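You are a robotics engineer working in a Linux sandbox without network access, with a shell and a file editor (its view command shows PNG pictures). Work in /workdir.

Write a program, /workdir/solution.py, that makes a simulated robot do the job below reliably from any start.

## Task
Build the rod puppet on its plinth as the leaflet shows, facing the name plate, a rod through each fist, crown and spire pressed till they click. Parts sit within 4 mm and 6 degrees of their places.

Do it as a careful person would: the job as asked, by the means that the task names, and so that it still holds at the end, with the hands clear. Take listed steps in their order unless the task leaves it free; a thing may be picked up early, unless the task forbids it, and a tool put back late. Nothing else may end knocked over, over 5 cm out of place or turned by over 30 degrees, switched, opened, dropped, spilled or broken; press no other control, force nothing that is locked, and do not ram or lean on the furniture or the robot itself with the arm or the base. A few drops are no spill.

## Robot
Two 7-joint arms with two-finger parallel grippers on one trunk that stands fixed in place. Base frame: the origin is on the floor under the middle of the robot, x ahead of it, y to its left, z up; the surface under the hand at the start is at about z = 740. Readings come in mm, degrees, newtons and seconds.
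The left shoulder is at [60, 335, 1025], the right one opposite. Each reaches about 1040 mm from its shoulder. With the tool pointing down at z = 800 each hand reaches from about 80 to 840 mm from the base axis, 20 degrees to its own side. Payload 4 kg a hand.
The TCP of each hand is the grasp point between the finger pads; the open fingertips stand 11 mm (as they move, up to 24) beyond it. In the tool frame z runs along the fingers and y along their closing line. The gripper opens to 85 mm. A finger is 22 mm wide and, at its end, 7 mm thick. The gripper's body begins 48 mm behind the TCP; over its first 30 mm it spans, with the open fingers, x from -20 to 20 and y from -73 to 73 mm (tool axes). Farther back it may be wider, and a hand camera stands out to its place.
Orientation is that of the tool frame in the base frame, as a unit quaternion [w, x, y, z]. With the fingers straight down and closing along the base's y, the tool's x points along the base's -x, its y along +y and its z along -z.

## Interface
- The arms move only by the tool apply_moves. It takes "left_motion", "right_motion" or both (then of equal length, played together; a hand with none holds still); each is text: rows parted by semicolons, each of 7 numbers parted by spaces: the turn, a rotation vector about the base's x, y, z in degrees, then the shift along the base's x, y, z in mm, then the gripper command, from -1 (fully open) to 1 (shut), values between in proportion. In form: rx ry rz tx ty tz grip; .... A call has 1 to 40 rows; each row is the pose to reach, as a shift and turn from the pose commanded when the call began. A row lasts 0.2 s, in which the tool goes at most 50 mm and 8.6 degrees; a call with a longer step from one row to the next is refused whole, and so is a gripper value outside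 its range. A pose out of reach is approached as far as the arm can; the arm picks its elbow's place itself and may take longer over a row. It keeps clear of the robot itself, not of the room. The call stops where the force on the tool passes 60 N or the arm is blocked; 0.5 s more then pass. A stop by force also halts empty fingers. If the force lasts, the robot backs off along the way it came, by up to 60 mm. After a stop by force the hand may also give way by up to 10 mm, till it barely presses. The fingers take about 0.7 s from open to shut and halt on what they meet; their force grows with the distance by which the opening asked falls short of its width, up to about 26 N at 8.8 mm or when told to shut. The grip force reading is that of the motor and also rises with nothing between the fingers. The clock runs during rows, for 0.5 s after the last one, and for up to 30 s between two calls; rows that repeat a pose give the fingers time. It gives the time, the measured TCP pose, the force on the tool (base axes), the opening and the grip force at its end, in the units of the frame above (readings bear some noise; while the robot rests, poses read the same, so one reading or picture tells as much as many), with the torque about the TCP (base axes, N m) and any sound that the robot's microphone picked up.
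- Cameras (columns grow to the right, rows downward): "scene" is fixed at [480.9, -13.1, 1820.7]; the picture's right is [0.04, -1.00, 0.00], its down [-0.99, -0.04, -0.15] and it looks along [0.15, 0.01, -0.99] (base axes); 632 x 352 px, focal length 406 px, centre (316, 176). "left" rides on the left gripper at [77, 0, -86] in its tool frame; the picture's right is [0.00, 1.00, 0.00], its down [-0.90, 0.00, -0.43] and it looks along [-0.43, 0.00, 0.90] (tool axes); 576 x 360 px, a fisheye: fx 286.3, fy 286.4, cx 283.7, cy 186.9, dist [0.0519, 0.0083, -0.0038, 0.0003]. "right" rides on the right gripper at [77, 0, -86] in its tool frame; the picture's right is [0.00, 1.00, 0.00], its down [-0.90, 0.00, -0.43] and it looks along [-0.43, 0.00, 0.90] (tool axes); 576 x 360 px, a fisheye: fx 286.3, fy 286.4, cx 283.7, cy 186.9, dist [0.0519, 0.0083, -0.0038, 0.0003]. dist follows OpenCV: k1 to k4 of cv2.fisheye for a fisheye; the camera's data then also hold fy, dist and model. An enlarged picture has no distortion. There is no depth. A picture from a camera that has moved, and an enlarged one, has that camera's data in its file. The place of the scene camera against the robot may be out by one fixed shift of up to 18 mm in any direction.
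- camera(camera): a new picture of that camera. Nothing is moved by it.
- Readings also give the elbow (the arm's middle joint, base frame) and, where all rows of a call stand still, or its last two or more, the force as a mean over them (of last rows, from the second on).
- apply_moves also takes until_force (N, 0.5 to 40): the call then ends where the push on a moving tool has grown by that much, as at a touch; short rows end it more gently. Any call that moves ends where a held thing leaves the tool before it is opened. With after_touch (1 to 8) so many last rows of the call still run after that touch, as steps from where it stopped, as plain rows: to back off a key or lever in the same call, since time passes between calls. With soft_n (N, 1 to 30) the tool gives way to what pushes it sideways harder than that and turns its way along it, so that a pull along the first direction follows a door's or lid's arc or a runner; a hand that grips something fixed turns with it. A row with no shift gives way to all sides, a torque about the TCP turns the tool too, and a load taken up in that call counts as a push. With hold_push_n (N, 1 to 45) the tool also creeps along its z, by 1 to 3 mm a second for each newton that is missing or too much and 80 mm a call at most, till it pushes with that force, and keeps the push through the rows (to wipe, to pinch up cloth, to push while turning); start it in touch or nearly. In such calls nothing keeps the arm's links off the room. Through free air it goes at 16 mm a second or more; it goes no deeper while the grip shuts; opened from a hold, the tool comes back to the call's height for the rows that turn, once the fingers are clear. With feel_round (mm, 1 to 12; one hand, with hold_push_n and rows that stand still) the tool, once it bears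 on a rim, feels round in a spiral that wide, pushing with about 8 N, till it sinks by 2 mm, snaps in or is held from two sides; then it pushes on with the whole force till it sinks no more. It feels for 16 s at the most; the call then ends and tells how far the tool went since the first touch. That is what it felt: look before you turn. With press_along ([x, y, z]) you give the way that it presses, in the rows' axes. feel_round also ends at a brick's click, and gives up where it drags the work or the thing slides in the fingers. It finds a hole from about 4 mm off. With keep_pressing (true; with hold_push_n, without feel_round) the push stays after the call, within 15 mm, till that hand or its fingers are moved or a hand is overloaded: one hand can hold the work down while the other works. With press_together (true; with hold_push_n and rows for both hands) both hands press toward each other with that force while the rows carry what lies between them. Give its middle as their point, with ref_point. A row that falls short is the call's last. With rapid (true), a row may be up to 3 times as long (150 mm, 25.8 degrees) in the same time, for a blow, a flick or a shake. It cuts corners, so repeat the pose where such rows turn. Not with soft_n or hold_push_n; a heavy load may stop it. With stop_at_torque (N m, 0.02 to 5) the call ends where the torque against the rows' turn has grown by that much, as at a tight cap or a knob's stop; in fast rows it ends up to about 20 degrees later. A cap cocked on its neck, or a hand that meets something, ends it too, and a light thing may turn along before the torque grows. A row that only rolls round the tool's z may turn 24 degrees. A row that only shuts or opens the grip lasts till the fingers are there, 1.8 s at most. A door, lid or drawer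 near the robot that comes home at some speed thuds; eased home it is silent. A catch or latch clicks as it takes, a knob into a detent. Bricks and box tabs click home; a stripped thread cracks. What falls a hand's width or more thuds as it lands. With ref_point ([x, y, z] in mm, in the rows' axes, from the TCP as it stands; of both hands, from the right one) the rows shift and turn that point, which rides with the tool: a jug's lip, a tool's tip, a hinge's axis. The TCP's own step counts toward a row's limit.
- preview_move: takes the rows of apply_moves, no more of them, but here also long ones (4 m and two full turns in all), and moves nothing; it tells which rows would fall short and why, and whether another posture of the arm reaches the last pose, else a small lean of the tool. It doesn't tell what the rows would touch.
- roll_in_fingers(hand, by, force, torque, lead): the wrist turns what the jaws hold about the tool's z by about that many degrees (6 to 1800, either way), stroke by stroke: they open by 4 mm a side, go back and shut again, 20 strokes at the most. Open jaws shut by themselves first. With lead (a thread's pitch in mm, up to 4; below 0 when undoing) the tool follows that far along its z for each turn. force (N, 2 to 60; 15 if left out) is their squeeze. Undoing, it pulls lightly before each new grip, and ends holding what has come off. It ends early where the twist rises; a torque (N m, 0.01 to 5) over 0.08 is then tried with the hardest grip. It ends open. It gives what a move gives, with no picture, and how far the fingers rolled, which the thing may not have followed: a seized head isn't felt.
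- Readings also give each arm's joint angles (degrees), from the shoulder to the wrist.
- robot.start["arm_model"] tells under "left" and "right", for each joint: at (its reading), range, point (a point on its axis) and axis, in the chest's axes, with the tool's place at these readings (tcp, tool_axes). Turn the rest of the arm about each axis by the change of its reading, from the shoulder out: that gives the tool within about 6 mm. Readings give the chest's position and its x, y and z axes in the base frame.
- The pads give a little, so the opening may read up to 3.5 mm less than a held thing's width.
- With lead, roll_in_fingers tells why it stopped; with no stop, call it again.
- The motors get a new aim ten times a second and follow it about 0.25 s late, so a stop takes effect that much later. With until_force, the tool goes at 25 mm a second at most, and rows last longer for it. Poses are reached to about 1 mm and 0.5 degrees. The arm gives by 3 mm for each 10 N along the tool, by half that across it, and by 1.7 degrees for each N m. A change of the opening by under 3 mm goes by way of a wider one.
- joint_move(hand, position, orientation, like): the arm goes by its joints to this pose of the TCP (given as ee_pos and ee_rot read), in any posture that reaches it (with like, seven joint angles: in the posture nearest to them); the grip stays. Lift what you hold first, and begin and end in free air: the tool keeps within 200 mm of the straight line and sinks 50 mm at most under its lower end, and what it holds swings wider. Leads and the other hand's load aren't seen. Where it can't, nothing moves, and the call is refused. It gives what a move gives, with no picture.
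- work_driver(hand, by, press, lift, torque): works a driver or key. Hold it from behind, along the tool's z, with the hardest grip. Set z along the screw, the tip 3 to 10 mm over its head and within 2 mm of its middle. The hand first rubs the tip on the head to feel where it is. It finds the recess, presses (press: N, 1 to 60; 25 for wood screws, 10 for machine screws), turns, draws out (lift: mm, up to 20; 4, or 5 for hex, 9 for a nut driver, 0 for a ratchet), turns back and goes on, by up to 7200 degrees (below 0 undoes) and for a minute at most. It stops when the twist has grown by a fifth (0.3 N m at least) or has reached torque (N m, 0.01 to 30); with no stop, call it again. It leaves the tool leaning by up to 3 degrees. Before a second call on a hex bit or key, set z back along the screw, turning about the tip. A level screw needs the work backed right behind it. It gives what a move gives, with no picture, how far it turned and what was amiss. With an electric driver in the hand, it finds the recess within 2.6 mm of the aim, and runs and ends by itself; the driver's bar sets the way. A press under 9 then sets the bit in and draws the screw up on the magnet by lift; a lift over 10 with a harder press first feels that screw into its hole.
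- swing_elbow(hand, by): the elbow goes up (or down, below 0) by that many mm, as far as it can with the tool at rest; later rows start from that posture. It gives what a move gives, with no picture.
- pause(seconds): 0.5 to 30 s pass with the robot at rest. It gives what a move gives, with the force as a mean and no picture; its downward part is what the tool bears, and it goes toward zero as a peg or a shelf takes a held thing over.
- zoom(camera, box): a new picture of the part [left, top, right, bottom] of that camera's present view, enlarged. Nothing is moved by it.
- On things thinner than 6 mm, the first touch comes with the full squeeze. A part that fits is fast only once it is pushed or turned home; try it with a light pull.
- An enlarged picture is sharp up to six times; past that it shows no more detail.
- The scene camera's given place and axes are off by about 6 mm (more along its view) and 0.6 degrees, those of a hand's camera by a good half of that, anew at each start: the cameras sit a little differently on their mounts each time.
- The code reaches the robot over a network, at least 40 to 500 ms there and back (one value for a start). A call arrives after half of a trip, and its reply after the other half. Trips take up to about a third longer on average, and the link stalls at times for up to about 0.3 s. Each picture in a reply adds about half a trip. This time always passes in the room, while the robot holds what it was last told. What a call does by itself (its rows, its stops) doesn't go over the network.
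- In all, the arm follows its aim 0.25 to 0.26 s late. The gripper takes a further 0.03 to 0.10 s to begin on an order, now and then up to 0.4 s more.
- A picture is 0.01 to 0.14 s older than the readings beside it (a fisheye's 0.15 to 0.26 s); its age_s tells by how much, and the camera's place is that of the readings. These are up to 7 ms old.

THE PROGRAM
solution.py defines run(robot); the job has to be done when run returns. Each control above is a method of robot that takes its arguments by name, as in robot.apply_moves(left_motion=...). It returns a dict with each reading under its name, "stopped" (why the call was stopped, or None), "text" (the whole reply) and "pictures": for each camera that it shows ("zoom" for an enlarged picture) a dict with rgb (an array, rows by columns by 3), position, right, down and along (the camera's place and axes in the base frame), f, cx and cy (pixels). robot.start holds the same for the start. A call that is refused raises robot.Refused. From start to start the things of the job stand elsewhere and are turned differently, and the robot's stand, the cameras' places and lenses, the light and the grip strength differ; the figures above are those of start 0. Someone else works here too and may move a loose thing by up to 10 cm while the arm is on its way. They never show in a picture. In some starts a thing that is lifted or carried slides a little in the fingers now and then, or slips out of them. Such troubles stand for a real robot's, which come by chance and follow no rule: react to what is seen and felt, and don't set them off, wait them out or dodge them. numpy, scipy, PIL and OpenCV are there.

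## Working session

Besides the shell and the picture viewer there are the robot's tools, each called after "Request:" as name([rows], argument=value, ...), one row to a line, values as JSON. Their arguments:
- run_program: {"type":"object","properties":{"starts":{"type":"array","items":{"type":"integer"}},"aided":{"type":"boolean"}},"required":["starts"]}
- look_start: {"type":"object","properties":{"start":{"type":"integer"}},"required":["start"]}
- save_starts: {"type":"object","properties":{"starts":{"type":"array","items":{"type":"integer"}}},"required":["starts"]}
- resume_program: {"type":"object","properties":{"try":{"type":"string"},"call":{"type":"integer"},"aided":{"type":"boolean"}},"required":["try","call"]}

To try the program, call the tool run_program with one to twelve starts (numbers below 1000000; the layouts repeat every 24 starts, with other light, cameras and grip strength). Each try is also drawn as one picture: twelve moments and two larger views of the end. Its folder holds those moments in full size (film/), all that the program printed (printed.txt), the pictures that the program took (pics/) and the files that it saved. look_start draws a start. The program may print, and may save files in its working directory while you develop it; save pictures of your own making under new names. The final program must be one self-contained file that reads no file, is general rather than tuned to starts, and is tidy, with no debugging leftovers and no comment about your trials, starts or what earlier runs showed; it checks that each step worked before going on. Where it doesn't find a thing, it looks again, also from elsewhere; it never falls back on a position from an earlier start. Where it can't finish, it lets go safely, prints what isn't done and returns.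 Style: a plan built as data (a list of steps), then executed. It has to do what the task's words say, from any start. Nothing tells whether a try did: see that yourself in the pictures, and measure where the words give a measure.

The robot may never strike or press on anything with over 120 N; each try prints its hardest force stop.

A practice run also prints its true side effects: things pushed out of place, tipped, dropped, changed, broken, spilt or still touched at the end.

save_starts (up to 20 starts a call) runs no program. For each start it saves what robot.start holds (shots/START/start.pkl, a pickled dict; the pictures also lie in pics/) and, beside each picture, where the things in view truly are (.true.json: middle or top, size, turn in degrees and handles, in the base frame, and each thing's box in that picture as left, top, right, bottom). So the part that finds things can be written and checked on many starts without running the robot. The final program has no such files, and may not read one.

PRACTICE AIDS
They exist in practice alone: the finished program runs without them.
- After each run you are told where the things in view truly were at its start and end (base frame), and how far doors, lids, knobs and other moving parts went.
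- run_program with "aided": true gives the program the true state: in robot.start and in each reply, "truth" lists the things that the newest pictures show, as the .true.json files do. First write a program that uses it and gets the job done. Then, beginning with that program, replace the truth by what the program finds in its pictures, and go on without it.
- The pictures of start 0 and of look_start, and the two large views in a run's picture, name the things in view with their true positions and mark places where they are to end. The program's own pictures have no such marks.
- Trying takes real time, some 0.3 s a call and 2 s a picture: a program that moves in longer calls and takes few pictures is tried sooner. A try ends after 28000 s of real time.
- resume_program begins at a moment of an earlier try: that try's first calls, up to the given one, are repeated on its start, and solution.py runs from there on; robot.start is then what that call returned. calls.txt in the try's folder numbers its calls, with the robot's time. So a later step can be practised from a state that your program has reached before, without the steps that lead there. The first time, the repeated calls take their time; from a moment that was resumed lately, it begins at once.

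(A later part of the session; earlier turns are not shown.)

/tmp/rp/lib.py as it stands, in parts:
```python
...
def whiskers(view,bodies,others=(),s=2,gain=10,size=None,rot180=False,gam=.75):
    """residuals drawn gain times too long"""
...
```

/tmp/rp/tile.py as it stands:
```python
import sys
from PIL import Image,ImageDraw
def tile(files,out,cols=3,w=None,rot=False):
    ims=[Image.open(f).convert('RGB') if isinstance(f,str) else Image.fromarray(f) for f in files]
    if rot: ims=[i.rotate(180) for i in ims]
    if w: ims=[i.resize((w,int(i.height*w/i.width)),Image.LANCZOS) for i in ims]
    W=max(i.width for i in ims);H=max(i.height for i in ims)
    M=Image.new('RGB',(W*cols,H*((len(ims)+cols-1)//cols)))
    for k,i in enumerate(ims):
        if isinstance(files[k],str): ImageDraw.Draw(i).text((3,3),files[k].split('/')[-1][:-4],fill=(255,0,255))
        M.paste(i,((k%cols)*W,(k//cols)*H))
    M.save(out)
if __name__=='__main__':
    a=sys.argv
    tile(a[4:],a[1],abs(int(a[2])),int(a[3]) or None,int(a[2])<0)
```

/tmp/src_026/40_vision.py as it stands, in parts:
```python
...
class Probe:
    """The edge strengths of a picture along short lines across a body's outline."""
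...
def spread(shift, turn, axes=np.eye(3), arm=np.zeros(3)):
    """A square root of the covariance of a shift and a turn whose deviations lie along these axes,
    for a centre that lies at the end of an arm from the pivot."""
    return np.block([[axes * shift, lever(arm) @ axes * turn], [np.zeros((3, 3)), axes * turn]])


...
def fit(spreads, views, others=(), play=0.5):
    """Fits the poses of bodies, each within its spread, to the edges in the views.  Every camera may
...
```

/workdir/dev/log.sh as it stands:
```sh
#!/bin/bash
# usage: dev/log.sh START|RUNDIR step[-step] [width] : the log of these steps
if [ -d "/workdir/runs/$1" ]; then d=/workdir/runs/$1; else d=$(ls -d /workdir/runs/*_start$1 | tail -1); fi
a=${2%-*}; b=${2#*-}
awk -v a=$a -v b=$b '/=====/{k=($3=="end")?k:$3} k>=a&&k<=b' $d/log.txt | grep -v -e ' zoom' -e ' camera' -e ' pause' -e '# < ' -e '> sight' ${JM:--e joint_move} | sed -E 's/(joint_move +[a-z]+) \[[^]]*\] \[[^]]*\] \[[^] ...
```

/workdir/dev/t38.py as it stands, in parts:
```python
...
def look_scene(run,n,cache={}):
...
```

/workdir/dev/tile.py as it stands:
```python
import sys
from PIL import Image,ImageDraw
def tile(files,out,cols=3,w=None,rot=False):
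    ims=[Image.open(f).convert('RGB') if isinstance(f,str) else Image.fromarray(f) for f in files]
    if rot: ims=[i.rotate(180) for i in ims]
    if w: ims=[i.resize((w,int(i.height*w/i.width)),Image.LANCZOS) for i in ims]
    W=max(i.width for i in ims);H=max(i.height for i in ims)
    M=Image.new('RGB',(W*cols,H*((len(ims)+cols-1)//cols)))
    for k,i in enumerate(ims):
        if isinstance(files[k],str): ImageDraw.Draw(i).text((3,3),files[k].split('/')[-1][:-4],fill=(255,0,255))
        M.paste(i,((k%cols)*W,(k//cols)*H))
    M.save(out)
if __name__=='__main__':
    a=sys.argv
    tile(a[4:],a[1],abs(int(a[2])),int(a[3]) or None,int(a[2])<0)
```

```bash
cd /workdir; dev/log.sh 100 9 190 | head -90
```

```text
===== 9 right forearm call 800 sim 1551 real 1777 cpu 383 mem 439
> pickings right forearm
801 1557s mv R 2r 0 0 0 0 0 0 -1 -> [567.9,-40.5,986] [-0.2,-0.3,-0.2] 85.2 
> watch left
look 61: right forearm m=0.96 L=435 d=[0.5 -0.8 -0.5] r=[-0.6 -1.9 0 ] E=[-0.6 -0.5 1.7] yaw+0 tilt 3/3
grasp at [0 -5 27] z=[0 0.26 -0.97] y=[-1 0 -0] w=16.0; world z=[0.31 -0.06 -0.95]
> grip right right forearm
816 1591s mv R 6r -0.6 -1.9 0 5.2 -1.4 -24.1 0.4 -> [685.2,-317.2,845.4] [-0.1,0.9,0.1] 26.1 
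817 1593s mv R 8r 0 0 0 9.9 -2 -30.4 0.4 5 -> [694.7,-319,814.5] [0.1,-0.2,-0.3] 26.1 
818 1595s mv R 6r 0 0 0 2.4 -0.3 -8.1 0.4 5 -> [696.9,-319.5,806.3] [0.8,-0.1,-0.2] 26.1 
819 1596s mv R 2r 0 0 0 0 0 0 1 -> [697.9,-318.8,806.5] [-1.3,0.3,0.5] 15.9 
820 1600s mv R 12r 0 0 0 0 0 65 1 -> [697,-319.8,870.5] [0.5,0,0.8] 15.9 
> hand_over right
look 62: right forearm m=0.82 L=332 d=[-0.1 1.3 0.3] r=[-0.1 0.1 0.2] E=[-0.1 -0.1 0.1] yaw+1 tilt 76/76
grasp at [-2 -54 6] z=[0.5 0.87 0 ] y=[0 0 -1] w=12.4; world z=[0.83 0.16 -0.54]
> grip left right forearm
832 1630s mv L 6r 0 0 0.3 20.9 5 -13.4 0.5 -> [454.4,-2.8,1082.1] [1.2,0.2,-0.1] 22.6 
833 1632s mv L 8r 0 0 0 26.4 5.2 -17.3 0.5 5 -> [479.8,2.8,1064.4] [-0.4,-0.4,1] 22.6 
834 1634s mv L 6r 0 0 0 6.6 1.1 -4.5 0.5 5 -> [486.5,3.5,1059.7] [0.1,0.2,0] 22.6 
835 1635s mv L 2r 0 0 0 0 0 0 1 -> [486.4,3.5,1059.8] [-1,-0.3,0.1] 10.9 
836 1637s mv R 3r 0 0 0 0 0 0 0.4 -> [540.2,0.1,1059.8] [0.1,0.2,0] 26 
837 1639s mv R 7r 0 0 0 2.1 -24.1 6.5 0.4 8 -> [542.2,-23.6,1067.1] [-0.3,-0.1,-1] 26 
838 1640s mv R 4r 0 0 0 3.4 -38.5 10.4 0.4 -> [546.1,-61.8,1077.7] [-0.3,0.7,0.8] 25.7 
> fit_part right forearm left
> watch right
839 1642s mv R 2r 0 0 0 0 0 0 -1 -> [546.1,-61.7,1077.3] [0,-0.1,0.1] 85.1 
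> enter right forearm left right upper arm
look 63: right forearm m=0.52 L=418 d=[1.9 2.8 0.8] r=[0.4 -0.8 -0.6] E=[1.3 2.9 0.7] yaw-1 tilt 1/1
look 63: right upper arm m=0.78 L=911 d=[-0 -1 -0.3] r=[0.2 -0.1 -0.5] E=[-0.9 0.9 0.6] yaw0 tilt 3/3
look 63: plinth m=0.87 L=988 d=[-0.7 -1.6 0 ] r=[-0 -0 -0.1] E=[-1.7 -0.7 0.5] yaw+1 tilt 0/0
!! sight Trouble the right forearm can't be made out
852 1673s mv L 2r 0 0 0 0 0 0 1 10 -> [676.9,64.4,961] [-0.8,-0.7,0.4] 10.9 
> recover
> fit_part right forearm left
> watch right
> enter right forearm left right upper arm
look 64: right forearm m=0.65 L=413 d=[-1.1 -0.4 -0.3] r=[0.1 0.4 -0.4] E=[1 2.8 -0 ] yaw-1 tilt 1/1
look 64: right upper arm m=0.71 L=905 d=[-0.9 -0.9 -0.7] r=[-0.2 0.1 -0.3] E=[-1.6 0.8 0.2] yaw-1 tilt 3/3
doubt 0.31
860 1686s mv L 11r -1.7 1.6 -0.9 1.5 0.3 -28 1 2.5 -> [675.9,59.6,932.2] [0.1,0,-0.6] 10.9 
look 65: right forearm m=0.69 L=439 d=[-0.5 -1.5 0.5] r=[-0.4 -0.4 0.4] E=[-0.7 0.9 1.4] yaw0 tilt 3/3
look 65: right upper arm m=0.85 L=850 d=[0.4 -0.7 0.1] r=[0 -0.3 0.3] E=[-0.3 0.9 1 ] yaw0 tilt 3/3
doubt 0.21
866 1690s mv L 4r 0.5 0.2 -0.1 1.4 1.8 -6.3 1 2.5 -> [676.3,61.6,926.5] [0.4,-0.1,0.7] 10.9 
look 66: right forearm m=0.71 L=422 d=[-0.2 -0.2 0.1] r=[0.1 0.5 0.4] E=[-0.5 0.8 1.3] yaw+0 tilt 3/3
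look 66: right upper arm m=0.88 L=747 d=[0.4 -0.7 -0.4] r=[-0 0 -0.1] E=[-0.3 1 0.6] yaw0 tilt 3/3
doubt 0.22
872 1695s mv L 2r -0.1 -0.4 -0.5 0.8 0.6 -0.9 1 2.5 -> [677.1,62.2,925.8] [-0.6,-0.7,-0.4] 10.9 
873 1697s mv L 5r -0.1 -0.4 -0.1 0.1 0 -3.2 1 2.5 -> [677.8,62.8,922.2] [0.5,-0.2,-0.1] 10.9 
875 1702s mv L 16r 0.1 0.4 0 -0.4 -0.5 -7.9 1 2.5 -> [676.7,61.9,914.2] [0,-0.1,0.3] 10.9 
SLID [0.3 -1.1 0.1] 19 deg
look 67: right forearm m=0.63 L=414 d=[-0.5 0.5 -0.3] r=[1.4 -3.7 -1.2] E=[-0.4 0.3 0.9] yaw-5 tilt 18/2
look 67: right upper arm m=0.83 L=698 d=[0.2 -0.5 -0.3] r=[-0 0.4 -0.1] E=[-0.5 1.2 0.7] yaw-1 tilt 3/3
doubt 0.48
881 1712s mv L 9r 12.6 -8.8 3.2 -1.5 -1.3 13.3 1 -> [676.1,60.5,927.8] [-0.7,-0.7,0.3] 10.9 
SLID [1.9 1.9 0.3] 16 deg
look 68: right forearm m=0.64 L=393 d=[-1.2 0.1 -1 ] r=[-1.4 2.2 0.1] E=[-0.2 1.2 -0.4] yaw+0 tilt 10/13
look 68: right upper arm m=0.82 L=767 d=[0.8 1 -0.1] r=[-0.3 0.2 0.9] E=[-0.9 0.6 0.7] yaw+0 tilt 3/3
doubt 0.40
887 1724s mv L 6r -11.4 7.6 -2.1 1.1 2.2 6.2 1 2.5 -> [676.9,62.9,933.5] [0.8,0.4,-0.4] 10.9 
look 69: right forearm m=0.66 L=446 d=[0.3 0.5 -0.3] r=[1.7 -1 0.1] E=[0.1 1.9 -0.7] yaw-1 tilt 1/1
look 69: right upper arm m=0.81 L=888 d=[1.1 0.8 -0.4] r=[-0.2 -0.2 0 ] E=[-1 0.6 0.3] yaw+0 tilt 3/3
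doubt 0.24
> watch right
look 70: right forearm m=0.52 L=968 d=[0.5 -1.3 0.9] r=[-2.6 0.8 -1 ] E=[0.5 0.7 0.1] yaw-2 tilt 4/1
look 70: right upper arm m=0.85 L=1826 d=[0.7 0.4 0 ] r=[0.3 -0.2 0.3] E=[-1.3 0.1 0.7] yaw+1 tilt 3/3
!! sight Trouble the right forearm can't be made out
901 1744s mv L 7r 0 0 0 0 0 26.8 1 10 -> [676.9,63.1,960.9] [-0.3,-0.1,0.6] 10.9 
> recover
> fit_part right forearm left
> watch right
> enter right forearm left right upper arm
look 71: right forearm m=0.64 L=436 d=[-0.7 0.8 1 ] r=[1.6 -2.2 -1 ] E=[0.6 2 1.6] yaw-2 tilt 2/3
look 71: right upper arm m=0.70 L=890 d=[-0.6 0.8 -0.4] r=[0.2 0.4 2.5] E=[-2.6 0.6 0.4] yaw+3 tilt 3/3
doubt 0.30
911 1766s mv L 11r -3.5 4.4 3.5 -1.8 -0.5 -28.6 1 2.5 -> [672.4,60.4,932.7] [-0.2,-0.5,0] 10.9 
look 72: right forearm m=0.65 L=407 d=[0.3 0.5 -1.4] r=[1.8 0.7 0.5] E=[-0 1.9 -0.6] yaw-1 tilt 3/3
look 72: right upper arm m=0.84 L=873 d=[1.9 0 0 ] r=[-0.2 -0.5 -3 ] E=[-0.8 0.7 0.8] yaw+0 tilt 3/3
doubt 0.33
917 1771s mv L 4r -2.5 -0.9 -3.7 3.8 1.1 -6.2 1 2.5 -> [675.4,62.2,926.4] [0.3,0.4,0] 10.9 
look 73: right forearm m=0.66 L=437 d=[0 -0.3 -0.1] r=[0.2 -0.1 0.8] E=[0.1 2.1 -0.7] yaw0 tilt 3/4
look 73: right upper arm m=0.74 L=788 d=[0.5 0.6 -0.4] r=[-0.2 0.2 -0.2] E=[-1.4 0.3 0.4] yaw0 tilt 3/3
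doubt 0.30
> watch right
look 74: right forearm m=0.58 L=1103 d=[-0.3 -1 0 ] r=[-3.4 -0.9 -2.3] E=[-0.3 1.1 -0.8] yaw-3 tilt 6/4
look 74: right upper arm m=0.87 L=1595 d=[0.8 0.5 0.4] r=[0.2 -0.2 0.3] E=[-1 0.2 1.1] yaw+0 tilt 3/3
doubt 0.20
930 1787s mv L 3r 3.4 1 1.7 0.1 -0.2 1.9 1 2.5 -> [675.6,62.4,928.7] [-0.1,0.3,-0.3] 10.9 
931 1789s mv L 5r 0.2 0 -0.1 0 -0.4 -3.2 1 2.5 -> [676.3,61.1,926] [-0.3,-0.3,-0.8] 10.9 
933 1794s mv L 17r 0.3 0 -0.1 -0.5 0 -8.3 1 2.5 -> [675.4,60.8,917.4] [-0.1,1,0.2] 10.9 
```

```bash
cd /workdir; python3 dev/v.py 026_start100 70 after 0,1,2,3,4,5,6,7 400
```

```text
(no output)
```

View /workdir/dev/t.png

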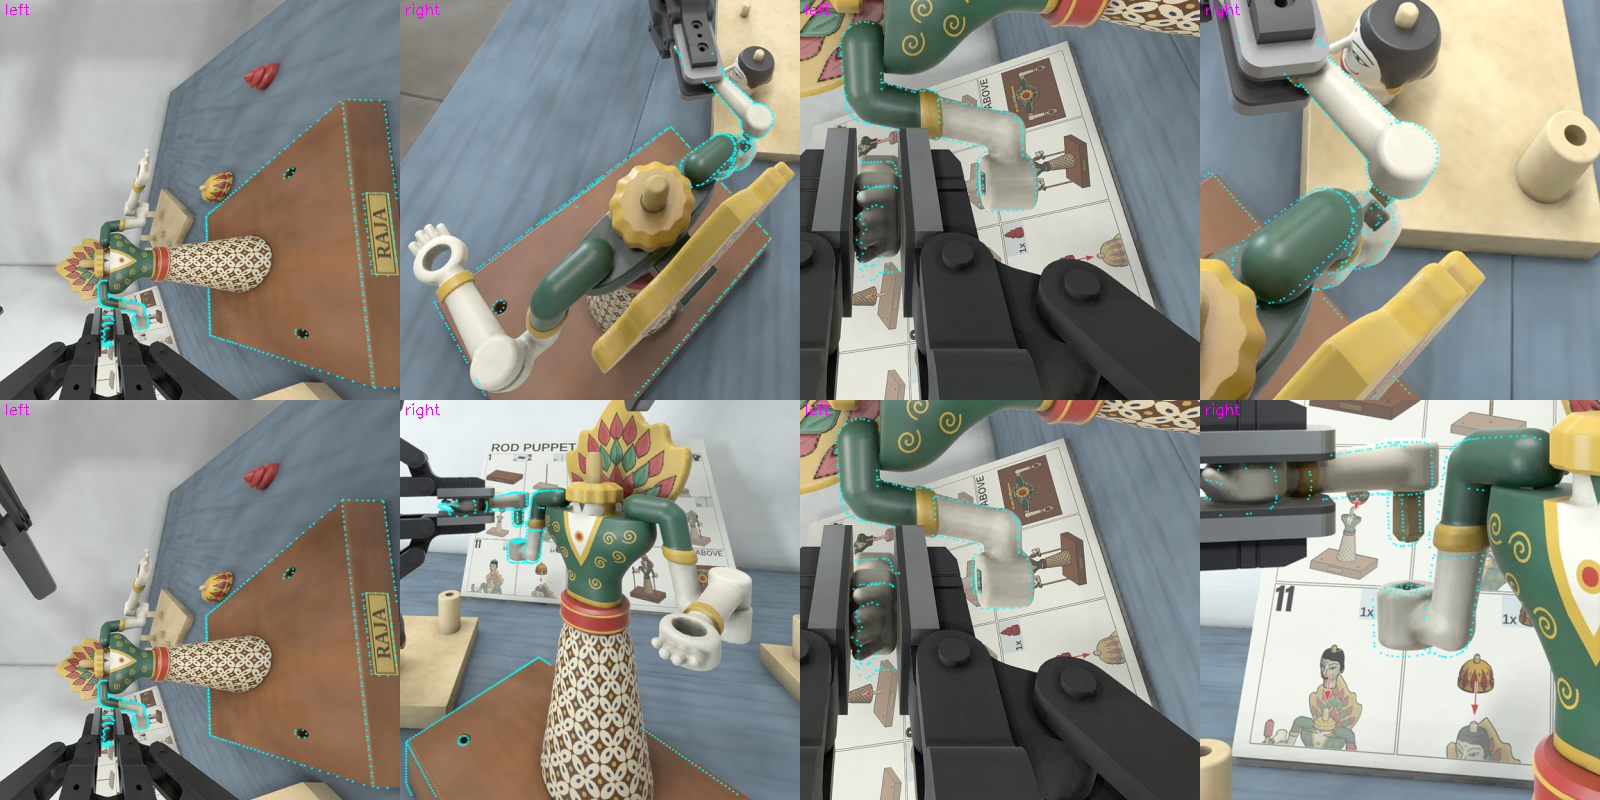

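```bash
cd /workdir; dev/log.sh 115 9 170 | grep -v -e plinth -e doubt | head -64; cat src/65_grasps.py
```

```text
===== 9 right forearm call 875 sim 1687 real 2082 cpu 408 mem 452
> pickings right forearm
> watch left
876 1691s mv L 2r 0 0 0 0 0 0 -1 -> [638.4,-117.7,975.7] [-0.8,0.3,1] 84.8 
look 65: right forearm m=0.93 L=422 d=[-0.3 -0.8 -0.5] r=[-0.6 -1.9 -0.3] E=[-0.1 0.2 1.2] yaw+0 tilt 3/3
grasp at [0 -34 19] z=[0 0.5 -0.87] y=[-1 -0 -0] w=12.4; world z=[0.54 -0.11 -0.84]
> grip right right forearm
887 1709s mv R 6r -0.6 -1.9 -0.3 10.7 -2.7 -22.8 0.5 -> [602.2,-262.5,829.5] [-0.1,-0.3,0.3] 22.6 
888 1711s mv R 8r 0 0 0 17.2 -3.6 -26.8 0.5 5 -> [619.4,-265.3,802.9] [-0.3,0.3,0.7] 22.6 
889 1713s mv R 5r 0 0 0 3.8 -0.9 -6.4 0.5 5 -> [622.9,-266.2,796.9] [0.6,0.6,0.1] 22.6 
890 1714s mv R 2r 0 0 0 0 0 0 1 -> [622.9,-266.3,797] [-0.2,-0.4,-0.4] 11.4 
891 1717s mv R 12r 0 0 0 0 0 65 1 -> [622.7,-266.8,861.9] [1.2,-0.4,-0.4] 11.4 
> fit_part right forearm right
> watch left
> enter right forearm right right upper arm
SLID [-0.9 0.3 -0.1] 1 deg
look 66: right forearm m=0.60 L=687 d=[-0 -0.8 -1.9] r=[-0.2 -0 0 ] E=[-1.1 -0.9 -1.7] yaw+1 tilt 0/0
look 66: right upper arm m=0.77 L=890 d=[0 0.1 1 ] r=[-0.2 0.3 1 ] E=[-0.4 1.1 1.5] yaw+0 tilt 3/3
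902 1738s mv R 10r -2.8 0.8 -0.4 1.5 1.6 -24.5 1 2.5 -> [694.3,24,949.4] [0.7,-0.4,0.2] 11 
look 67: right forearm m=0.76 L=530 d=[0.5 0.5 1.5] r=[-0.5 0.4 -0.4] E=[-0.4 -0 0.2] yaw0 tilt 3/3
look 67: right upper arm m=0.89 L=717 d=[0.6 -0.5 0.1] r=[-0.3 -0 -0.3] E=[-0.3 0.5 0.5] yaw0 tilt 3/3
908 1742s mv R 5r -0.1 -0.3 0.1 -0.5 -1.9 -9.7 1 2.5 -> [693.3,20.9,940] [-0.7,-0.3,0.7] 11 
look 68: right forearm m=0.74 L=506 d=[0.2 -0.1 -0.1] r=[-0.4 -0.3 0.7] E=[-0.3 -0.4 0.3] yaw+1 tilt 4/3
look 68: right upper arm m=0.86 L=629 d=[0.6 -0.5 0.1] r=[-0 0 0.2] E=[-0.3 0.4 0.4] yaw+0 tilt 3/3
> watch left
look 69: right forearm m=0.52 L=1062 d=[-0.7 -0.2 -0.6] r=[0.2 -1.3 1.5] E=[-1.9 -0.5 -0.5] yaw+2 tilt 4/3
look 69: right upper arm m=0.78 L=1282 d=[0.2 0.1 0 ] r=[0.1 -0.1 -0.1] E=[-0.7 1 0.3] yaw+0 tilt 3/3
!! sight Trouble the right forearm can't be made out
924 1777s mv R 8r 0 0 0 0 0 34.2 1 10 -> [693.2,22.2,974.2] [0.9,0.5,0.5] 11 
> recover
> fit_part right forearm right
> watch left
> enter right forearm right right upper arm
SLID [0.9 -0.3 0.3] 3 deg
look 70: right forearm m=0.63 L=678 d=[0.6 -0.7 -1.4] r=[0.5 -0.5 0.2] E=[0.1 -1.9 -1.6] yaw+1 tilt 1/2
look 70: right upper arm m=0.77 L=840 d=[0.9 0.1 0.6] r=[-0.2 0.1 -0.4] E=[0.1 1.1 0.9] yaw0 tilt 3/3
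935 1804s mv R 10r -3.2 -0.5 1.6 -0.7 2.1 -26.2 1 2.5 -> [694.1,24.4,948] [-0.5,-0.6,-0.5] 11 
look 71: right forearm m=0.49 L=585 d=[-1.8 -0.9 -0.7] r=[-1.4 0.3 0.8] E=[-1.6 -2.8 -1.9] yaw+1 tilt 4/3
look 71: right upper arm m=0.57 L=652 d=[-1.3 1.9 -0.1] r=[-0.2 0.4 -0.2] E=[-2 2.7 0.2] yaw-1 tilt 4/3
!! sight Trouble the right forearm can't be made out
941 1809s mv R 7r 0 0 0 0 0 26.2 1 10 -> [694,25,974.5] [1.1,0.2,0.3] 11 
> recover
> fit_part right forearm right
> watch left
> enter right forearm right right upper arm
SLID [0.6 1.2 2.7] 3 deg
look 72: right forearm m=0.64 L=736 d=[0.8 -0.3 -0.8] r=[0.6 -0.3 2.4] E=[-0.7 -1 -0.9] yaw+7 tilt 2/2
look 72: right upper arm m=0.79 L=892 d=[1.1 0.2 1 ] r=[0.9 0.1 0.2] E=[0.4 0.9 1.1] yaw0 tilt 3/3
949 1824s mv R 11r -4.4 1.4 -5 -0.5 0.8 -28.5 1 2.5 -> [694.4,25.1,948.6] [-0.4,0.1,0] 11 
look 73: right forearm m=0.58 L=670 d=[-0.1 -0.8 -0.4] r=[-1.6 -0.7 -0.6] E=[-0.3 -1.8 -0.8] yaw+6 tilt 4/3
look 73: right upper arm m=0.79 L=639 d=[1.2 0.3 -0.5] r=[-0.4 -0.1 -0.3] E=[0.4 1.4 -0.1] yaw-1 tilt 3/3
> watch left
look 74: right forearm m=0.47 L=1268 d=[-1 0.2 0.2] r=[0.1 -0.4 0.1] E=[-1.2 -1.5 -0.9] yaw+6 tilt 4/3
look 74: right upper arm m=0.76 L=1394 d=[0.1 0.3 -0.4] r=[-0.1 0.2 -0.3] E=[-0.6 1.2 0 ] yaw-1 tilt 3/3
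!! sight Trouble the right forearm can't be made out
965 1851s mv R 7r 0 0 0 0 0 28.5 1 10 -> [694.5,23.5,976.5] [-0.5,0.5,0.5] 11 
> recover
> fit_part right forearm right
> watch left
> enter right forearm right right upper arm
look 75: right forearm m=0.61 L=719 d=[0.8 0.5 0.1] r=[1.1 0.6 0.6] E=[-0.9 -1.8 -1.4] yaw+7 tilt 1/2
look 75: right upper arm m=0.79 L=863 d=[0.7 0.1 1 ] r=[0.1 -0.2 0.6] E=[0.1 1 1.3] yaw0 tilt 3/3
975 1876s mv R 11r -4.1 0.3 -0.5 0.1 0.7 -27.1 1 2.5 -> [695.4,25.5,947.9] [-0.7,0.7,-0.3] 11 
look 76: right forearm m=0.58 L=661 d=[-0.1 -0.6 -0.1] r=[-0.9 -0.4 -1.1] E=[-0.7 -2.2 -0.6] yaw+5 tilt 4/3

# ------------------------------------------------------------------------------------------ grasps

FINGER_PLAY, BACK_OFF, LIFT = 10.0, 65.0, 65.0
HANDOVER_COST = 6.0


def across(point, direction, cost=0.0):
    """A place to pinch a part along one direction."""
    return np.array(point, float), [direction], cost


def around(point, axis, cost=0.0, ways=6):
    """A place to pinch a part along so many directions square to an axis."""
    axis = unit(axis)
    return np.array(point, float), rot(np.outer(np.arange(ways) * 180 / ways, axis)) @ (Z if axis[1] else Y), cost


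def squarely(point, axis, cost=0.0):
    """A place where a limb twists in the fingers unless they meet its flat sides."""
    return around(point, axis, cost, 2)


PINCHES = {
    CENTRE_ROD: [across((0, 0, z), Y, cost) for z, cost in ((200, 0), (160, 0), (112, 0), (70, 1))],
    HAND_ROD: [across((0, 0, z), Y, cost) for z, cost in ((189, 0), (150, 1), (110, 1))],
    SKIRT: [across((0, 0, z), Y) for z in (80, 55)],
    BELT: [across((0, 0, 7), Y), across((0, 0, 9.5), Y), across((14, 0, 7), Z, 1)],
    COLLAR: [*(across((0, 0, z), Y) for z in (5, 7, 9.3)), across((9, 0, 5), Z, 2)],
    TORSO: [across((0, 0, 47), X, 0.5), around((0, 0, 6), Z, 0.5), across((0, 0, 45), Y), across((0, 29, 33), X, 1),
            across((22, 0, 44), Y, 1.5), across((-22, 0, 44), Y, 1.5)],
    WING: [across((0, 0, -8), X, 4), *(across((x, 0, z), Y) for x, z in ((0, 72), (27, 48), (-27, 48), (0, 45)))],
    HEAD: [around((0, 0, 44), Z), around((0, 0, 6), Z, 1), around((0, 0, 62), Z, 2)],
    UPPER_ARM: [squarely((2, 0, 4.4), X), squarely((13, 0, 3.4), X), squarely((22.2, 0, -14), Z, 0.5),
                squarely((25.5, 0, -28), (-5.5, 0, 21), 0.5), squarely((44, 0, -38), Z, 0.5),
                across((44, 0, -38), Z, 1), across((0, 0, -9), Y, 2)],
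    FOREARM: [squarely((0, -20, 6.5), Y), squarely((0, 0, 6.5), Z), squarely((0, -50, 6.5), Z, 0.5),
              across((0, -50, 6.5), Z, 1)],
    CROWN: [across((0, 0, 4), Y), across((0, 0, 15), Y, 0.5), across((0, 0, 34), Y, 3)],
    SPIRE: [across((0, 0, 5), Y), across((0, 0, 7), Y), across((0, 0, 9.3), Y), across((0, 0, 17), Y, 3)],
    BODY_TRAY: [around((85, 42, 48), Z)],
    LIMB_TRAY: [around((x, 62, 45), Z) for x in (-85, -20)] + [around((38, y, 58), Z) for y in (45, -35)],
}
LIMBS = (UPPER_ARM, FOREARM)


def backed(tools, distances):
    """For each tool pose, the poses so far back along the fingers."""
    return tools[..., None, :, :] @ pose(np.outer(distances, -Z))


def raised(tools, heights):
    return pose(np.outer(heights, Z)) @ tools[..., None, :, :]


def finger_room(ways, openings, bodies, bounded=True):
    """The least clearance of the gripper along each way, a row of tool poses."""
    openings, free = np.broadcast_to(np.rint(np.minimum(openings, 85)), len(ways)), np.full(len(ways), 10.0)
    for k in range(ways.shape[1]):
        for opening in np.unique(openings[free > 0]):
            rows = np.flatnonzero((openings == opening) & (free > 0))
            free[rows] = np.minimum(free[rows], clearance(moved(ways[rows, k], gripper(opening)), bodies, 10.0, bounded))
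    return free


def pinches(shape, site, frames, pads, cost):
    """The grasps of a shape round a site, with the tool turned in these ways and its fingertips so far
    beyond and beside the site, at which the pads meet it face to face.  The cost is one for all, or one
    for each way."""
    skin = np.vstack([shape.surface[0][:3000], shape.edges[0]]) - site
    x, y, z = np.moveaxis((skin[norm(skin, axis=1) < 50] @ frames).astype(np.float32), -1, 0)
    weight = (shape.surface[0].mean(0) - site) @ frames
    for depth, side in pads:
        under = np.array([(abs(x - side) < 11 + k) & (abs(z - depth + 18.5) < 18.5 + k) for k in (-3.5, 0, 2)])
        reach = np.array([np.where(under, way, -99).max(-1) for way in (y, -y)])
        high, low, slope = reach[0, 1], -reach[1, 1], (np.diff(reach, axis=1) / [[3.5], [2]]).max((0, 1))
        contacts = under[1] & np.array([y > high[:, None] - 0.4, y < low[:, None] + 0.4])
        spots = np.array([np.sum(contacts * v, -1) / (contacts.sum(-1) + 1e-9) for v in (x, z)])
        off, (aside, ahead), width = norm(spots[:, 0] - spots[:, 1], axis=0), spots.mean(1), high - low
        costs = (cost + off / 3 + 3 * slope + abs(aside - side) / 8 + np.clip(9 - depth + ahead, 0, None) / 4
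                 + np.hypot(weight[:, 0] - aside, weight[:, 2] - ahead) / 60)
        for k in np.flatnonzero((off < np.clip(width / 6, 3, 6)) & (slope < 0.45) & (width > 4) & (width < 78)):
            tcp = site + frames[k] @ [side, (high[k] + low[k]) / 2, depth - finger_end(width[k])]
            yield pose(tcp, frames[k]), width[k], costs[k]


def usable(shape, found):
    """The tool poses, openings and costs of the grasps that leave the fingers room, each either way round."""
    tools, widths, costs = map(np.array, zip(*found))
    alone, spheres = [Body("", shape, np.eye(4))], gripper(85)
    palm = spheres[(spheres[:, 2] < -55) & (abs(spheres[:, 1]) < 30)]
    clear = finger_room(backed(tools, [0, 10, 25]), widths + FINGER_PLAY, alone, False) > 1.5
    clear[clear] = clearance(moved(tools[clear], palm), alone, 10.0, False) > 6
    return np.vstack([tools[clear], tools[clear] * [-1, -1, 1, 1]]), np.tile(widths[clear], 2), np.tile(costs[clear], 2)


@lru_cache(maxsize=None)
def grasps(shape):
    """Tool poses in a part's frame at which it can be held well, their openings and costs."""
    found, pads = [], ((3, 0), (5, 0), (11, 0), (19, 0), (6, 6), (6, -6))
    for site, closings, cost in PINCHES[shape]:
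        for closing in closings:
            frames = rot(np.outer(np.arange(0, 360, 15), closing)) @ axes_from(closing, X if closing[2] > 0.9 else Z)
            found += pinches(shape, site, frames[..., [1, 2, 0]], pads, cost)
    return usable(shape, found)


@lru_cache(maxsize=8)
def level_grasps(shape, up):
    """The grasps of a shape, and more that come from above with level fingertips when it lies this way up."""
    up = unit(up)
    exact = [np.cross(np.cross(ways[0], ways[-1]), up) if len(ways) > 1 else ways[0] for _, ways, _ in PINCHES[shape]]
    closings = unit([*heading(np.arange(0, 180, 10)) @ axes_from(up, [0.6, 0.48, 0.64]).T,
                     *(way for way in exact if norm(way) > 0.1 and abs(unit(way) @ up) < 0.2)])
    frames = axes_from(np.cross(closings, np.cross(closings, up)), closings)
    frames = (frames[:, None] @ rot(np.outer([0, 12, -12, 27, -27], Y))).reshape(-1, 3, 3)
    pads = list(itertools.product((3.5, 5.5, 11), (0, 4, -4, 8, -8)))
    found = []
    for site, ways, _ in PINCHES[shape]:
        skew = np.degrees(np.arccos(np.clip(abs(frames[:, :, 1] @ np.transpose(ways)).max(1), 0, 1))) * (shape in LIMBS)
        found += pinches(shape, site, frames, pads, 1.0 + np.clip(skew - 8, 0, None) / 6)
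    return tuple(map(np.concatenate, zip(grasps(shape), usable(shape, found)))) if found else grasps(shape)


def grasps_for(part):
    up = part.pose[2, :3]
    return grasps(part.shape) if part.shape.round or up[2] > 0.98 else level_grasps(part.shape, tuple(up.round(2)))


def spins(shape):
    """The turns that leave a shape as it is."""
    return pose(rotation=rot(np.outer(np.arange(0, 360, 15 if shape.round else 360), Z)))


def way_costs(hand, ways, carrying, backing, widths, bodies):
    """What it costs a hand to follow each way.  The fingers are shut on the part while it makes the
    moves 'carrying' from the way's middle pose, and a little open while it makes those in 'backing'."""
    rows = np.flatnonzero(hand.reaches(ways))
    free = finger_room(raised(ways[rows, 1], carrying), widths[rows], bodies)
    rows, free = rows[free > 1], free[free > 1]
    free = np.minimum(free, finger_room(backed(ways[rows, 1], backing), widths[rows] + FINGER_PLAY, bodies))
    rows, free = rows[free > 1], free[free > 1]
    costs = np.full(len(ways), np.inf)
    for some in np.array_split(np.arange(len(rows)), len(rows) // 500 + 1):
        if len(some):
            costs[rows[some]] = hand.efforts(ways[rows[some]])[0].min(1) + 4 * np.clip(1 - free[some] / 6, 0, 1) ** 2
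    return costs


def pick_ways(hand, part, lift, tools, widths, bodies):
    """For each grasp and each of the part's spins: the way to pick the part up, and its cost."""
    level = pose(rotation=rot(Z * math.degrees(math.atan2(part.pose[2, 1], part.pose[2, 0])) * part.shape.round))
    at = (part.pose @ level @ spins(part.shape) @ tools[:, None]).reshape(-1, 4, 4)
    ways = np.stack([backed(at, [BACK_OFF])[:, 0], at, shifted(at, lift * Z)], 1)
    costs = way_costs(hand, ways, [0, 8, 20, 40] if lift else [-2], [0, 8, 20, 40, BACK_OFF],
                      np.repeat(widths, len(at) // len(tools)), [b for b in bodies if b is not part])
    return ways.reshape(len(tools), -1, 3, 4, 4), costs.reshape(len(tools), -1)


def place_ways(hand, shape, seat, rise, tools, widths, bodies):
    """For each grasp and each of the part's spins: the way to lower it onto its seat, and its cost."""
    at = (seat @ spins(shape) @ tools[:, None]).reshape(-1, 4, 4)
    ways = np.stack([shifted(at, rise * Z), at, backed(at, [BACK_OFF])[:, 0]], 1)
    costs = way_costs(hand, ways, np.linspace(-1, rise, int(rise / 15) + 2), [0, 8, 20, 40, BACK_OFF],
                      np.repeat(widths, len(at) // len(tools)), bodies)
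    return ways.reshape(len(tools), -1, 3, 4, 4), costs.reshape(len(tools), -1)


def shortlist(tools, costs, most, spacing=1.0):
    """The cheapest grasps that differ clearly from each other."""
    order, best = np.argsort(costs)[:np.isfinite(costs).sum()], []
    while len(order) and len(best) < most:
        best.append(order[0])
        order = order[norm((tools[order] - tools[order[0]])[:, :3] / [0.45, 0.45, 0.45, 7], axis=(1, 2)) > spacing]
    return np.array(best, int)


def sharing_costs(tool, width, tools, widths, least=5):
    """What it costs to take a part by each of these grasps while another hand holds it."""
    giver = np.vstack([moved(tool, gripper(round(width))),
                       moved(backed(tool, [0, 15]), gripper(round(min(85, width + FINGER_PLAY)))).reshape(-1, 4)])
    free = np.array([apart(moved(backed(T, [0, 15, 40]), gripper(round(min(85, w + FINGER_PLAY)))), giver).min()
                     if np.dot(T[:3, 2], tool[:3, 2]) < 0.35 else 0 for T, w in zip(tools, widths)])
    return np.where(free > least, 3 * np.clip(1 - free / 20, 0, 1) ** 2 + tools[:, :3, 2] @ tool[:3, 2] + 1, np.inf)


def passing_costs(tools, widths, *takings):
    """What it costs to go on from each of these grasps by one of the other hand's takings."""
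    return HANDOVER_COST + np.array([np.min(sharing_costs(tool, width, *takings[:2]) + takings[2], initial=np.inf)
                                     for tool, width in zip(tools, widths)])
```

```bash
cd /workdir; python3 dev/v.py 026_start115 69 after 0,1,2,3,4,5,6,7 400
```

```text
(no output)
```

View /workdir/dev/t.png

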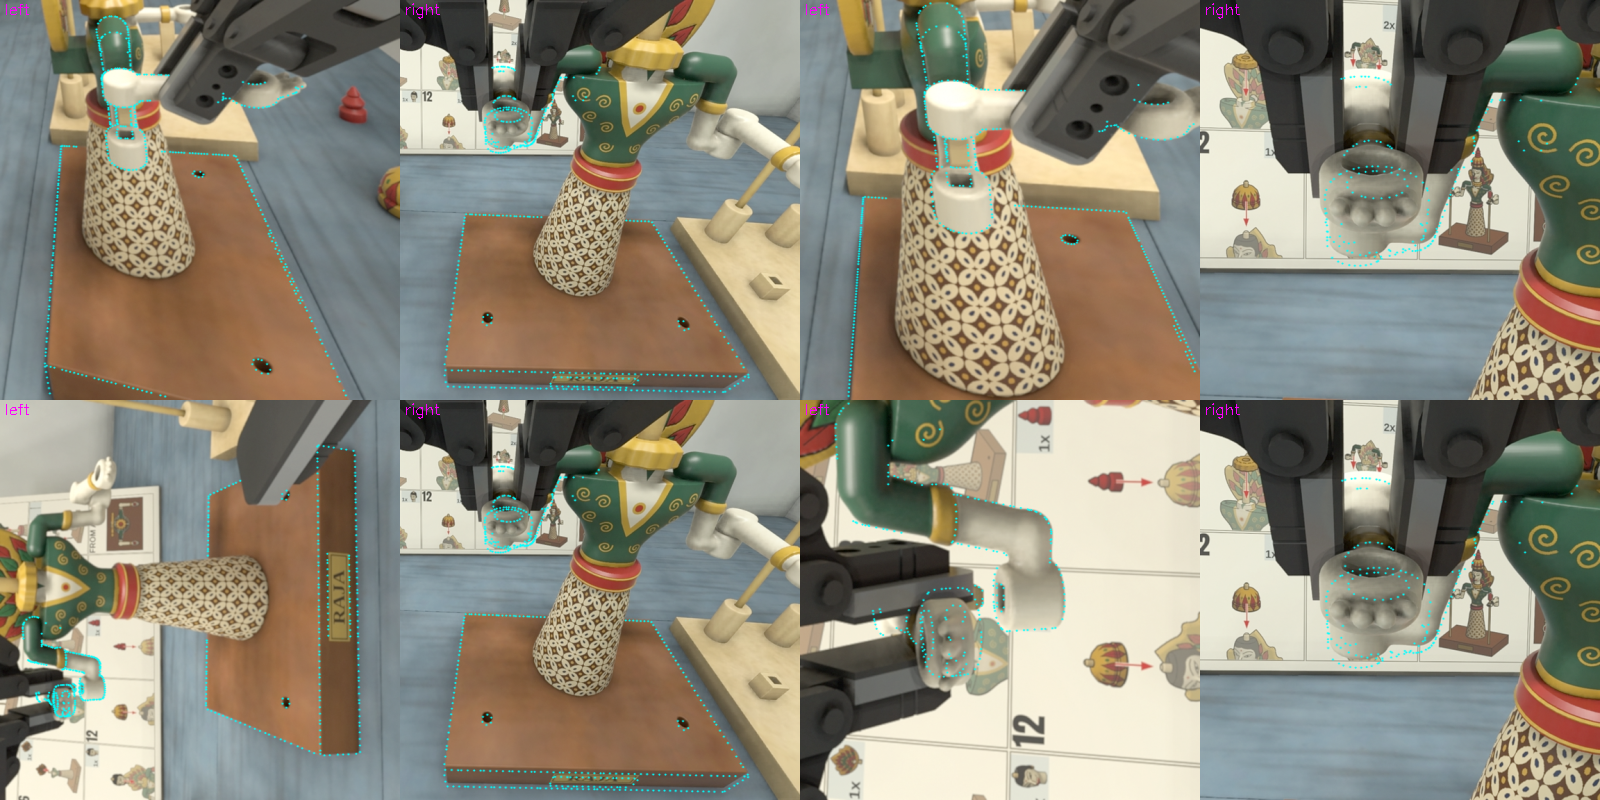

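```bash
cd /workdir; cat dev/refine.py | head -60; sed -n 12,60p dev/lib.py
```

```text
from lib import *
import lib,re
from scipy.spatial import cKDTree
PAT=re.compile(r'(-?\d+\.?\d*)~([a-zA-Z]\w*)?')
def refine(text,groups,iters=5,prior=1.5,widths=(1.2,.8,.5,.4,.3),sp=([1,1,1],[1,1,2]),free_views=False,verbose=True):
    """text: Shape expression with 12.3~ or 12.3~name; groups: list of (body, views, others)"""
    keys=[];vals=[];idx=[]
    for k,m in enumerate(PAT.finditer(text)):
        key=m.group(2) or k
        if key not in keys: keys.append(key);vals.append(float(m.group(1)))
        idx.append(keys.index(key))
    v0=np.array(vals);v=v0.copy()
    def src(v,nd=8):
        it=iter(idx);return PAT.sub(lambda m:('%.*f'%(nd,v[next(it)])).rstrip('0').rstrip('.'),text)
    def make(v):
        S=eval(src(v),vars(lib));S.cell*=.99871;return S
    for it in range(iters):
        w=widths[min(it,len(widths)-1)]
        S=make(v+1e-3*np.sin(np.arange(len(v))+1));mid=S.edges[0];tree=cKDTree(mid);D=[]
        for k in range(len(v)):
            m=make(v+1e-3*np.sin(np.arange(len(v))+1)+1e-5*(np.arange(len(v))==k)).edges[0]
            if len(m)!=len(mid): m=m[cKDTree(m).query(mid)[1]]
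            d=(m-mid)/1e-5;d[norm(d,axis=1)>50]=0;D.append(d)
        D=np.array(D);n=len(v);H=np.eye(n)/prior**2;g=(v0-v)/prior**2;keep=[];res=[]
        for b,views,others in groups:
            b.shape=S
            m=6+(6*len(views) if free_views else 2*len(views));A=np.zeros((n+m,n+m));r=np.zeros(n+m)
            sg=np.r_[sp[0],sp[1],np.tile([2,2,3,.3,.3,.3] if free_views else [.03,.03],len(views))];A[n:,n:]=np.diag(sg**-2.)
            for k,view in enumerate(views):
                p=Probe(b,view,[b,*[o for o in others if o is not b]],3*w)
                if len(p.points)<5: continue
                tol=max(w,1.5*p.blur);o,t=p.peaks(tol);J=np.zeros((len(o),n+m))
                near=tree.query(place(inv(b.pose),p.points))[1]
                J[:,:n]=np.einsum('kpi,pi->pk',D[:,near],p.normals@b.pose[:3,:3]);J[:,n:n+6]=p.levers(b.centre)
                L=p.levers(view.pose[:3,3]);R=view.pose[:3,:3]
                if free_views: J[:,n+6+6*k:n+12+6*k]=-L
                else: J[:,n+6+2*k:n+8+2*k]=-(L[:,3:]@R)[:,:2]
                wt=t/(1+(o/tol)**2)**2*p.piece/6/p.blur**2
                A+=J.T@(J*wt[:,None]);r+=J.T@(o*wt);res+=list(o[t>.5])
            K=np.linalg.inv(A[n:,n:]);H+=A[:n,:n]-A[:n,n:]@K@A[n:,:n];g+=r[:n]-A[:n,n:]@K@r[n:];keep.append((K,A[n:,:n],r[n:]))
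        dv=np.linalg.solve(H,g);v+=dv
        for (b,views,_),(K,B,r) in zip(groups,keep):
            x=K@(r-B@dv);b.pose=nudged(b.pose,x[:6],b.centre)
            for k,view in enumerate(views):
                if free_views: view.pose=nudged(view.pose,x[6+6*k:12+6*k],view.pose[:3,3])
        if verbose: print('  iter',it,'median |res|',np.median(np.abs(res)).round(3),len(res),flush=True)
    S=eval(src(v,1),vars(lib))
    for b,_,_ in groups: b.shape=S
    sd=np.sqrt(np.diag(np.linalg.inv(H)))
    print(src(v,1));print('  unsure:',[(keys[k],round(v[k],1),round(sd[k],1)) for k in range(n) if sd[k]>.4],'size',S.high-S.low)
    return S,src(v,1)
def sees(v,b,frac=.8): 
    P=b.shape.cloud[::10];P=place(b.pose,P);return np.mean(v.holds(v.project(P))&((P-v.pose[:3,3])@v.pose[:3,2]>0))>frac
        if not len(P): continue
        for u,v in (view.project(P)+.5)*s-.5:
            if 0<=u<im.shape[1] and 0<=v<im.shape[0]: cv2.circle(im,(int(u*16),int(v*16)),14,(0,255,255),-1,cv2.LINE_AA,4)
    return np.ascontiguousarray(im[::-1,::-1]) if rot180 else im
class Cam0:
    def __init__(s,name,c=np.eye(4)): s.name=name;s.correction=c;s.hand=name!='scene'
def unpack(d,cams=None):
    p=dict(d['picture']);p['rgb']=cv2.imdecode(p['rgb'],1)
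    c=cams[d['camera']] if cams else Cam0(d['camera'],d['correction'])
    v=View(p,c,d['screens'].astype(float));v.tag=d.get('tag');v.truth=d.get('truth');v.d=d;return v
def survey(s):
    cams={n:Cam0(n) for n in('left','right','scene')}
    V=[unpack(d,cams) for d in load(f'runs/*_start{s}/survey.pkl')['views']]
    for c in cams.values(): Camera.balance(c,V)
    return V,cams

NAMES={'puppet plinth':'PLINTH','centre rod':'CENTRE_ROD','carved skirt':'SKIRT','carved belt':'BELT','painted torso':'TORSO','gilt back wing':'WING','gilt collar':'COLLAR','white-faced head':'HEAD','upper arm':'UPPER_ARM','forearm':'FOREARM','hand rod':'HAND_ROD','gilt crown':'CROWN','crown spire':'SPIRE'}
def true_list(V):
    seen={}
    for v in V:
        for x in v.truth or []:
            if x['name'] in NAMES: seen[x['name']+str(x['centre'])]=x
    return list(seen.values())
def true_body(x):
    S=globals()[NAMES[x['name']]];R=rot(Z*(x['yaw']+(0 if x['name']=='upper armX' else 0)))
    return Body(x['name'],S,pose(np.array(x['centre'])-R@S.centre,R))
SURV=[0,3,9,10,12,14,15,17,19]
np.set_printoptions(suppress=True,linewidth=200,precision=2)
def whiskers(view,bodies,others=(),s=2,gain=10,size=None,rot180=False,gam=.75):
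    """residuals drawn gain times too long"""
    im=cv2.resize((255*(view.rgb/255.)**gam).astype('u1'),None,fx=s,fy=s,interpolation=cv2.INTER_CUBIC);allp=[]
    for b in bodies:
        p=Probe(b,view,[*bodies,*others],1.5)
        if not len(p.points): continue
        o,t=p.peaks(.6);allp.append(p.pixels)
        for a,c,w in list(zip((p.pixels+.5)*s-.5,p.across*o[:,None]*s*gain,t))[::2]:
            A=tuple((a*16).astype(int).tolist())
            if w>.3 and gain: cv2.line(im,A,tuple(((a+c)*16).astype(int).tolist()),(255,0,255),1,cv2.LINE_AA,4)
            cv2.circle(im,A,16,(0,255,255) if w>.3 else (255,0,0),-1,cv2.LINE_AA,4)
    if allp:
        q=np.vstack(allp)*s;m=(q.min(0)+q.max(0))/2;h=max(q.max(0)-q.min(0))/2*1.15+6
        im=cv2.getRectSubPix(im,(int(2*h),int(2*h)),tuple(m.tolist()))
    if size: im=cv2.resize(im,(size,size),interpolation=cv2.INTER_AREA)
    return np.ascontiguousarray(im[::-1,::-1]) if rot180 else im
def survey2(s):
    V,cams=survey(s);d=pickle.load(open('/workdir/dev/survey_poses.pkl','rb'))[s]
    for n,c in cams.items(): c.correction=d['cams'][n]
    for v in V: v.pose=v.given@v.camera.correction
    return V,cams,[Body(n,globals()[NAMES[n]],T) for n,T in d['bodies']]
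```

```bash
cd /workdir; cat > dev/t41.py <<'E'
# close views of a part in recorded looks, fitted in that view alone
from t38 import *
def close(name,items,size=380,gain=0,cols=4,margin=None):
    ims=[]
    for run,n,k in items:
        b,V,d=look_scene(run,n);x=b.bodies[name];x.pose=d['after'][name];v=V[k]
        fit({x:spread([1.5]*3,[1,1,1])},[v],b.scene.known)
        p=Probe(x,v,b.scene.known,1.5);q=p.pixels;m=(q.min(0)+q.max(0))/2;h=max(q.max(0)-q.min(0))/2*1.15+6
        raw=cv2.resize(cv2.getRectSubPix((255*(v.rgb/255.)**.75).astype('u1'),(int(2*h),int(2*h)),tuple(m.tolist())),(size,size),interpolation=cv2.INTER_CUBIC)
        ims+=[raw,whiskers(v,[x],[o for o in b.scene.known if o is not x],s=3,gain=gain,size=size)]
    ims+=[ims[0]*0]*(-len(ims)%cols)
    cv2.imwrite('dev/t.png',np.vstack([np.hstack(ims[i:i+cols]) for i in range(0,len(ims),cols)])[...,::-1])
if __name__=='__main__':
    close('right forearm',[('026_start115',69,3),('026_start115',69,6),('026_start100',70,2),('026_start100',62,0),('026_start115',65,0),('026_start115',65,1)])
E
python3 dev/t41.py
```

```text
(no output)
```

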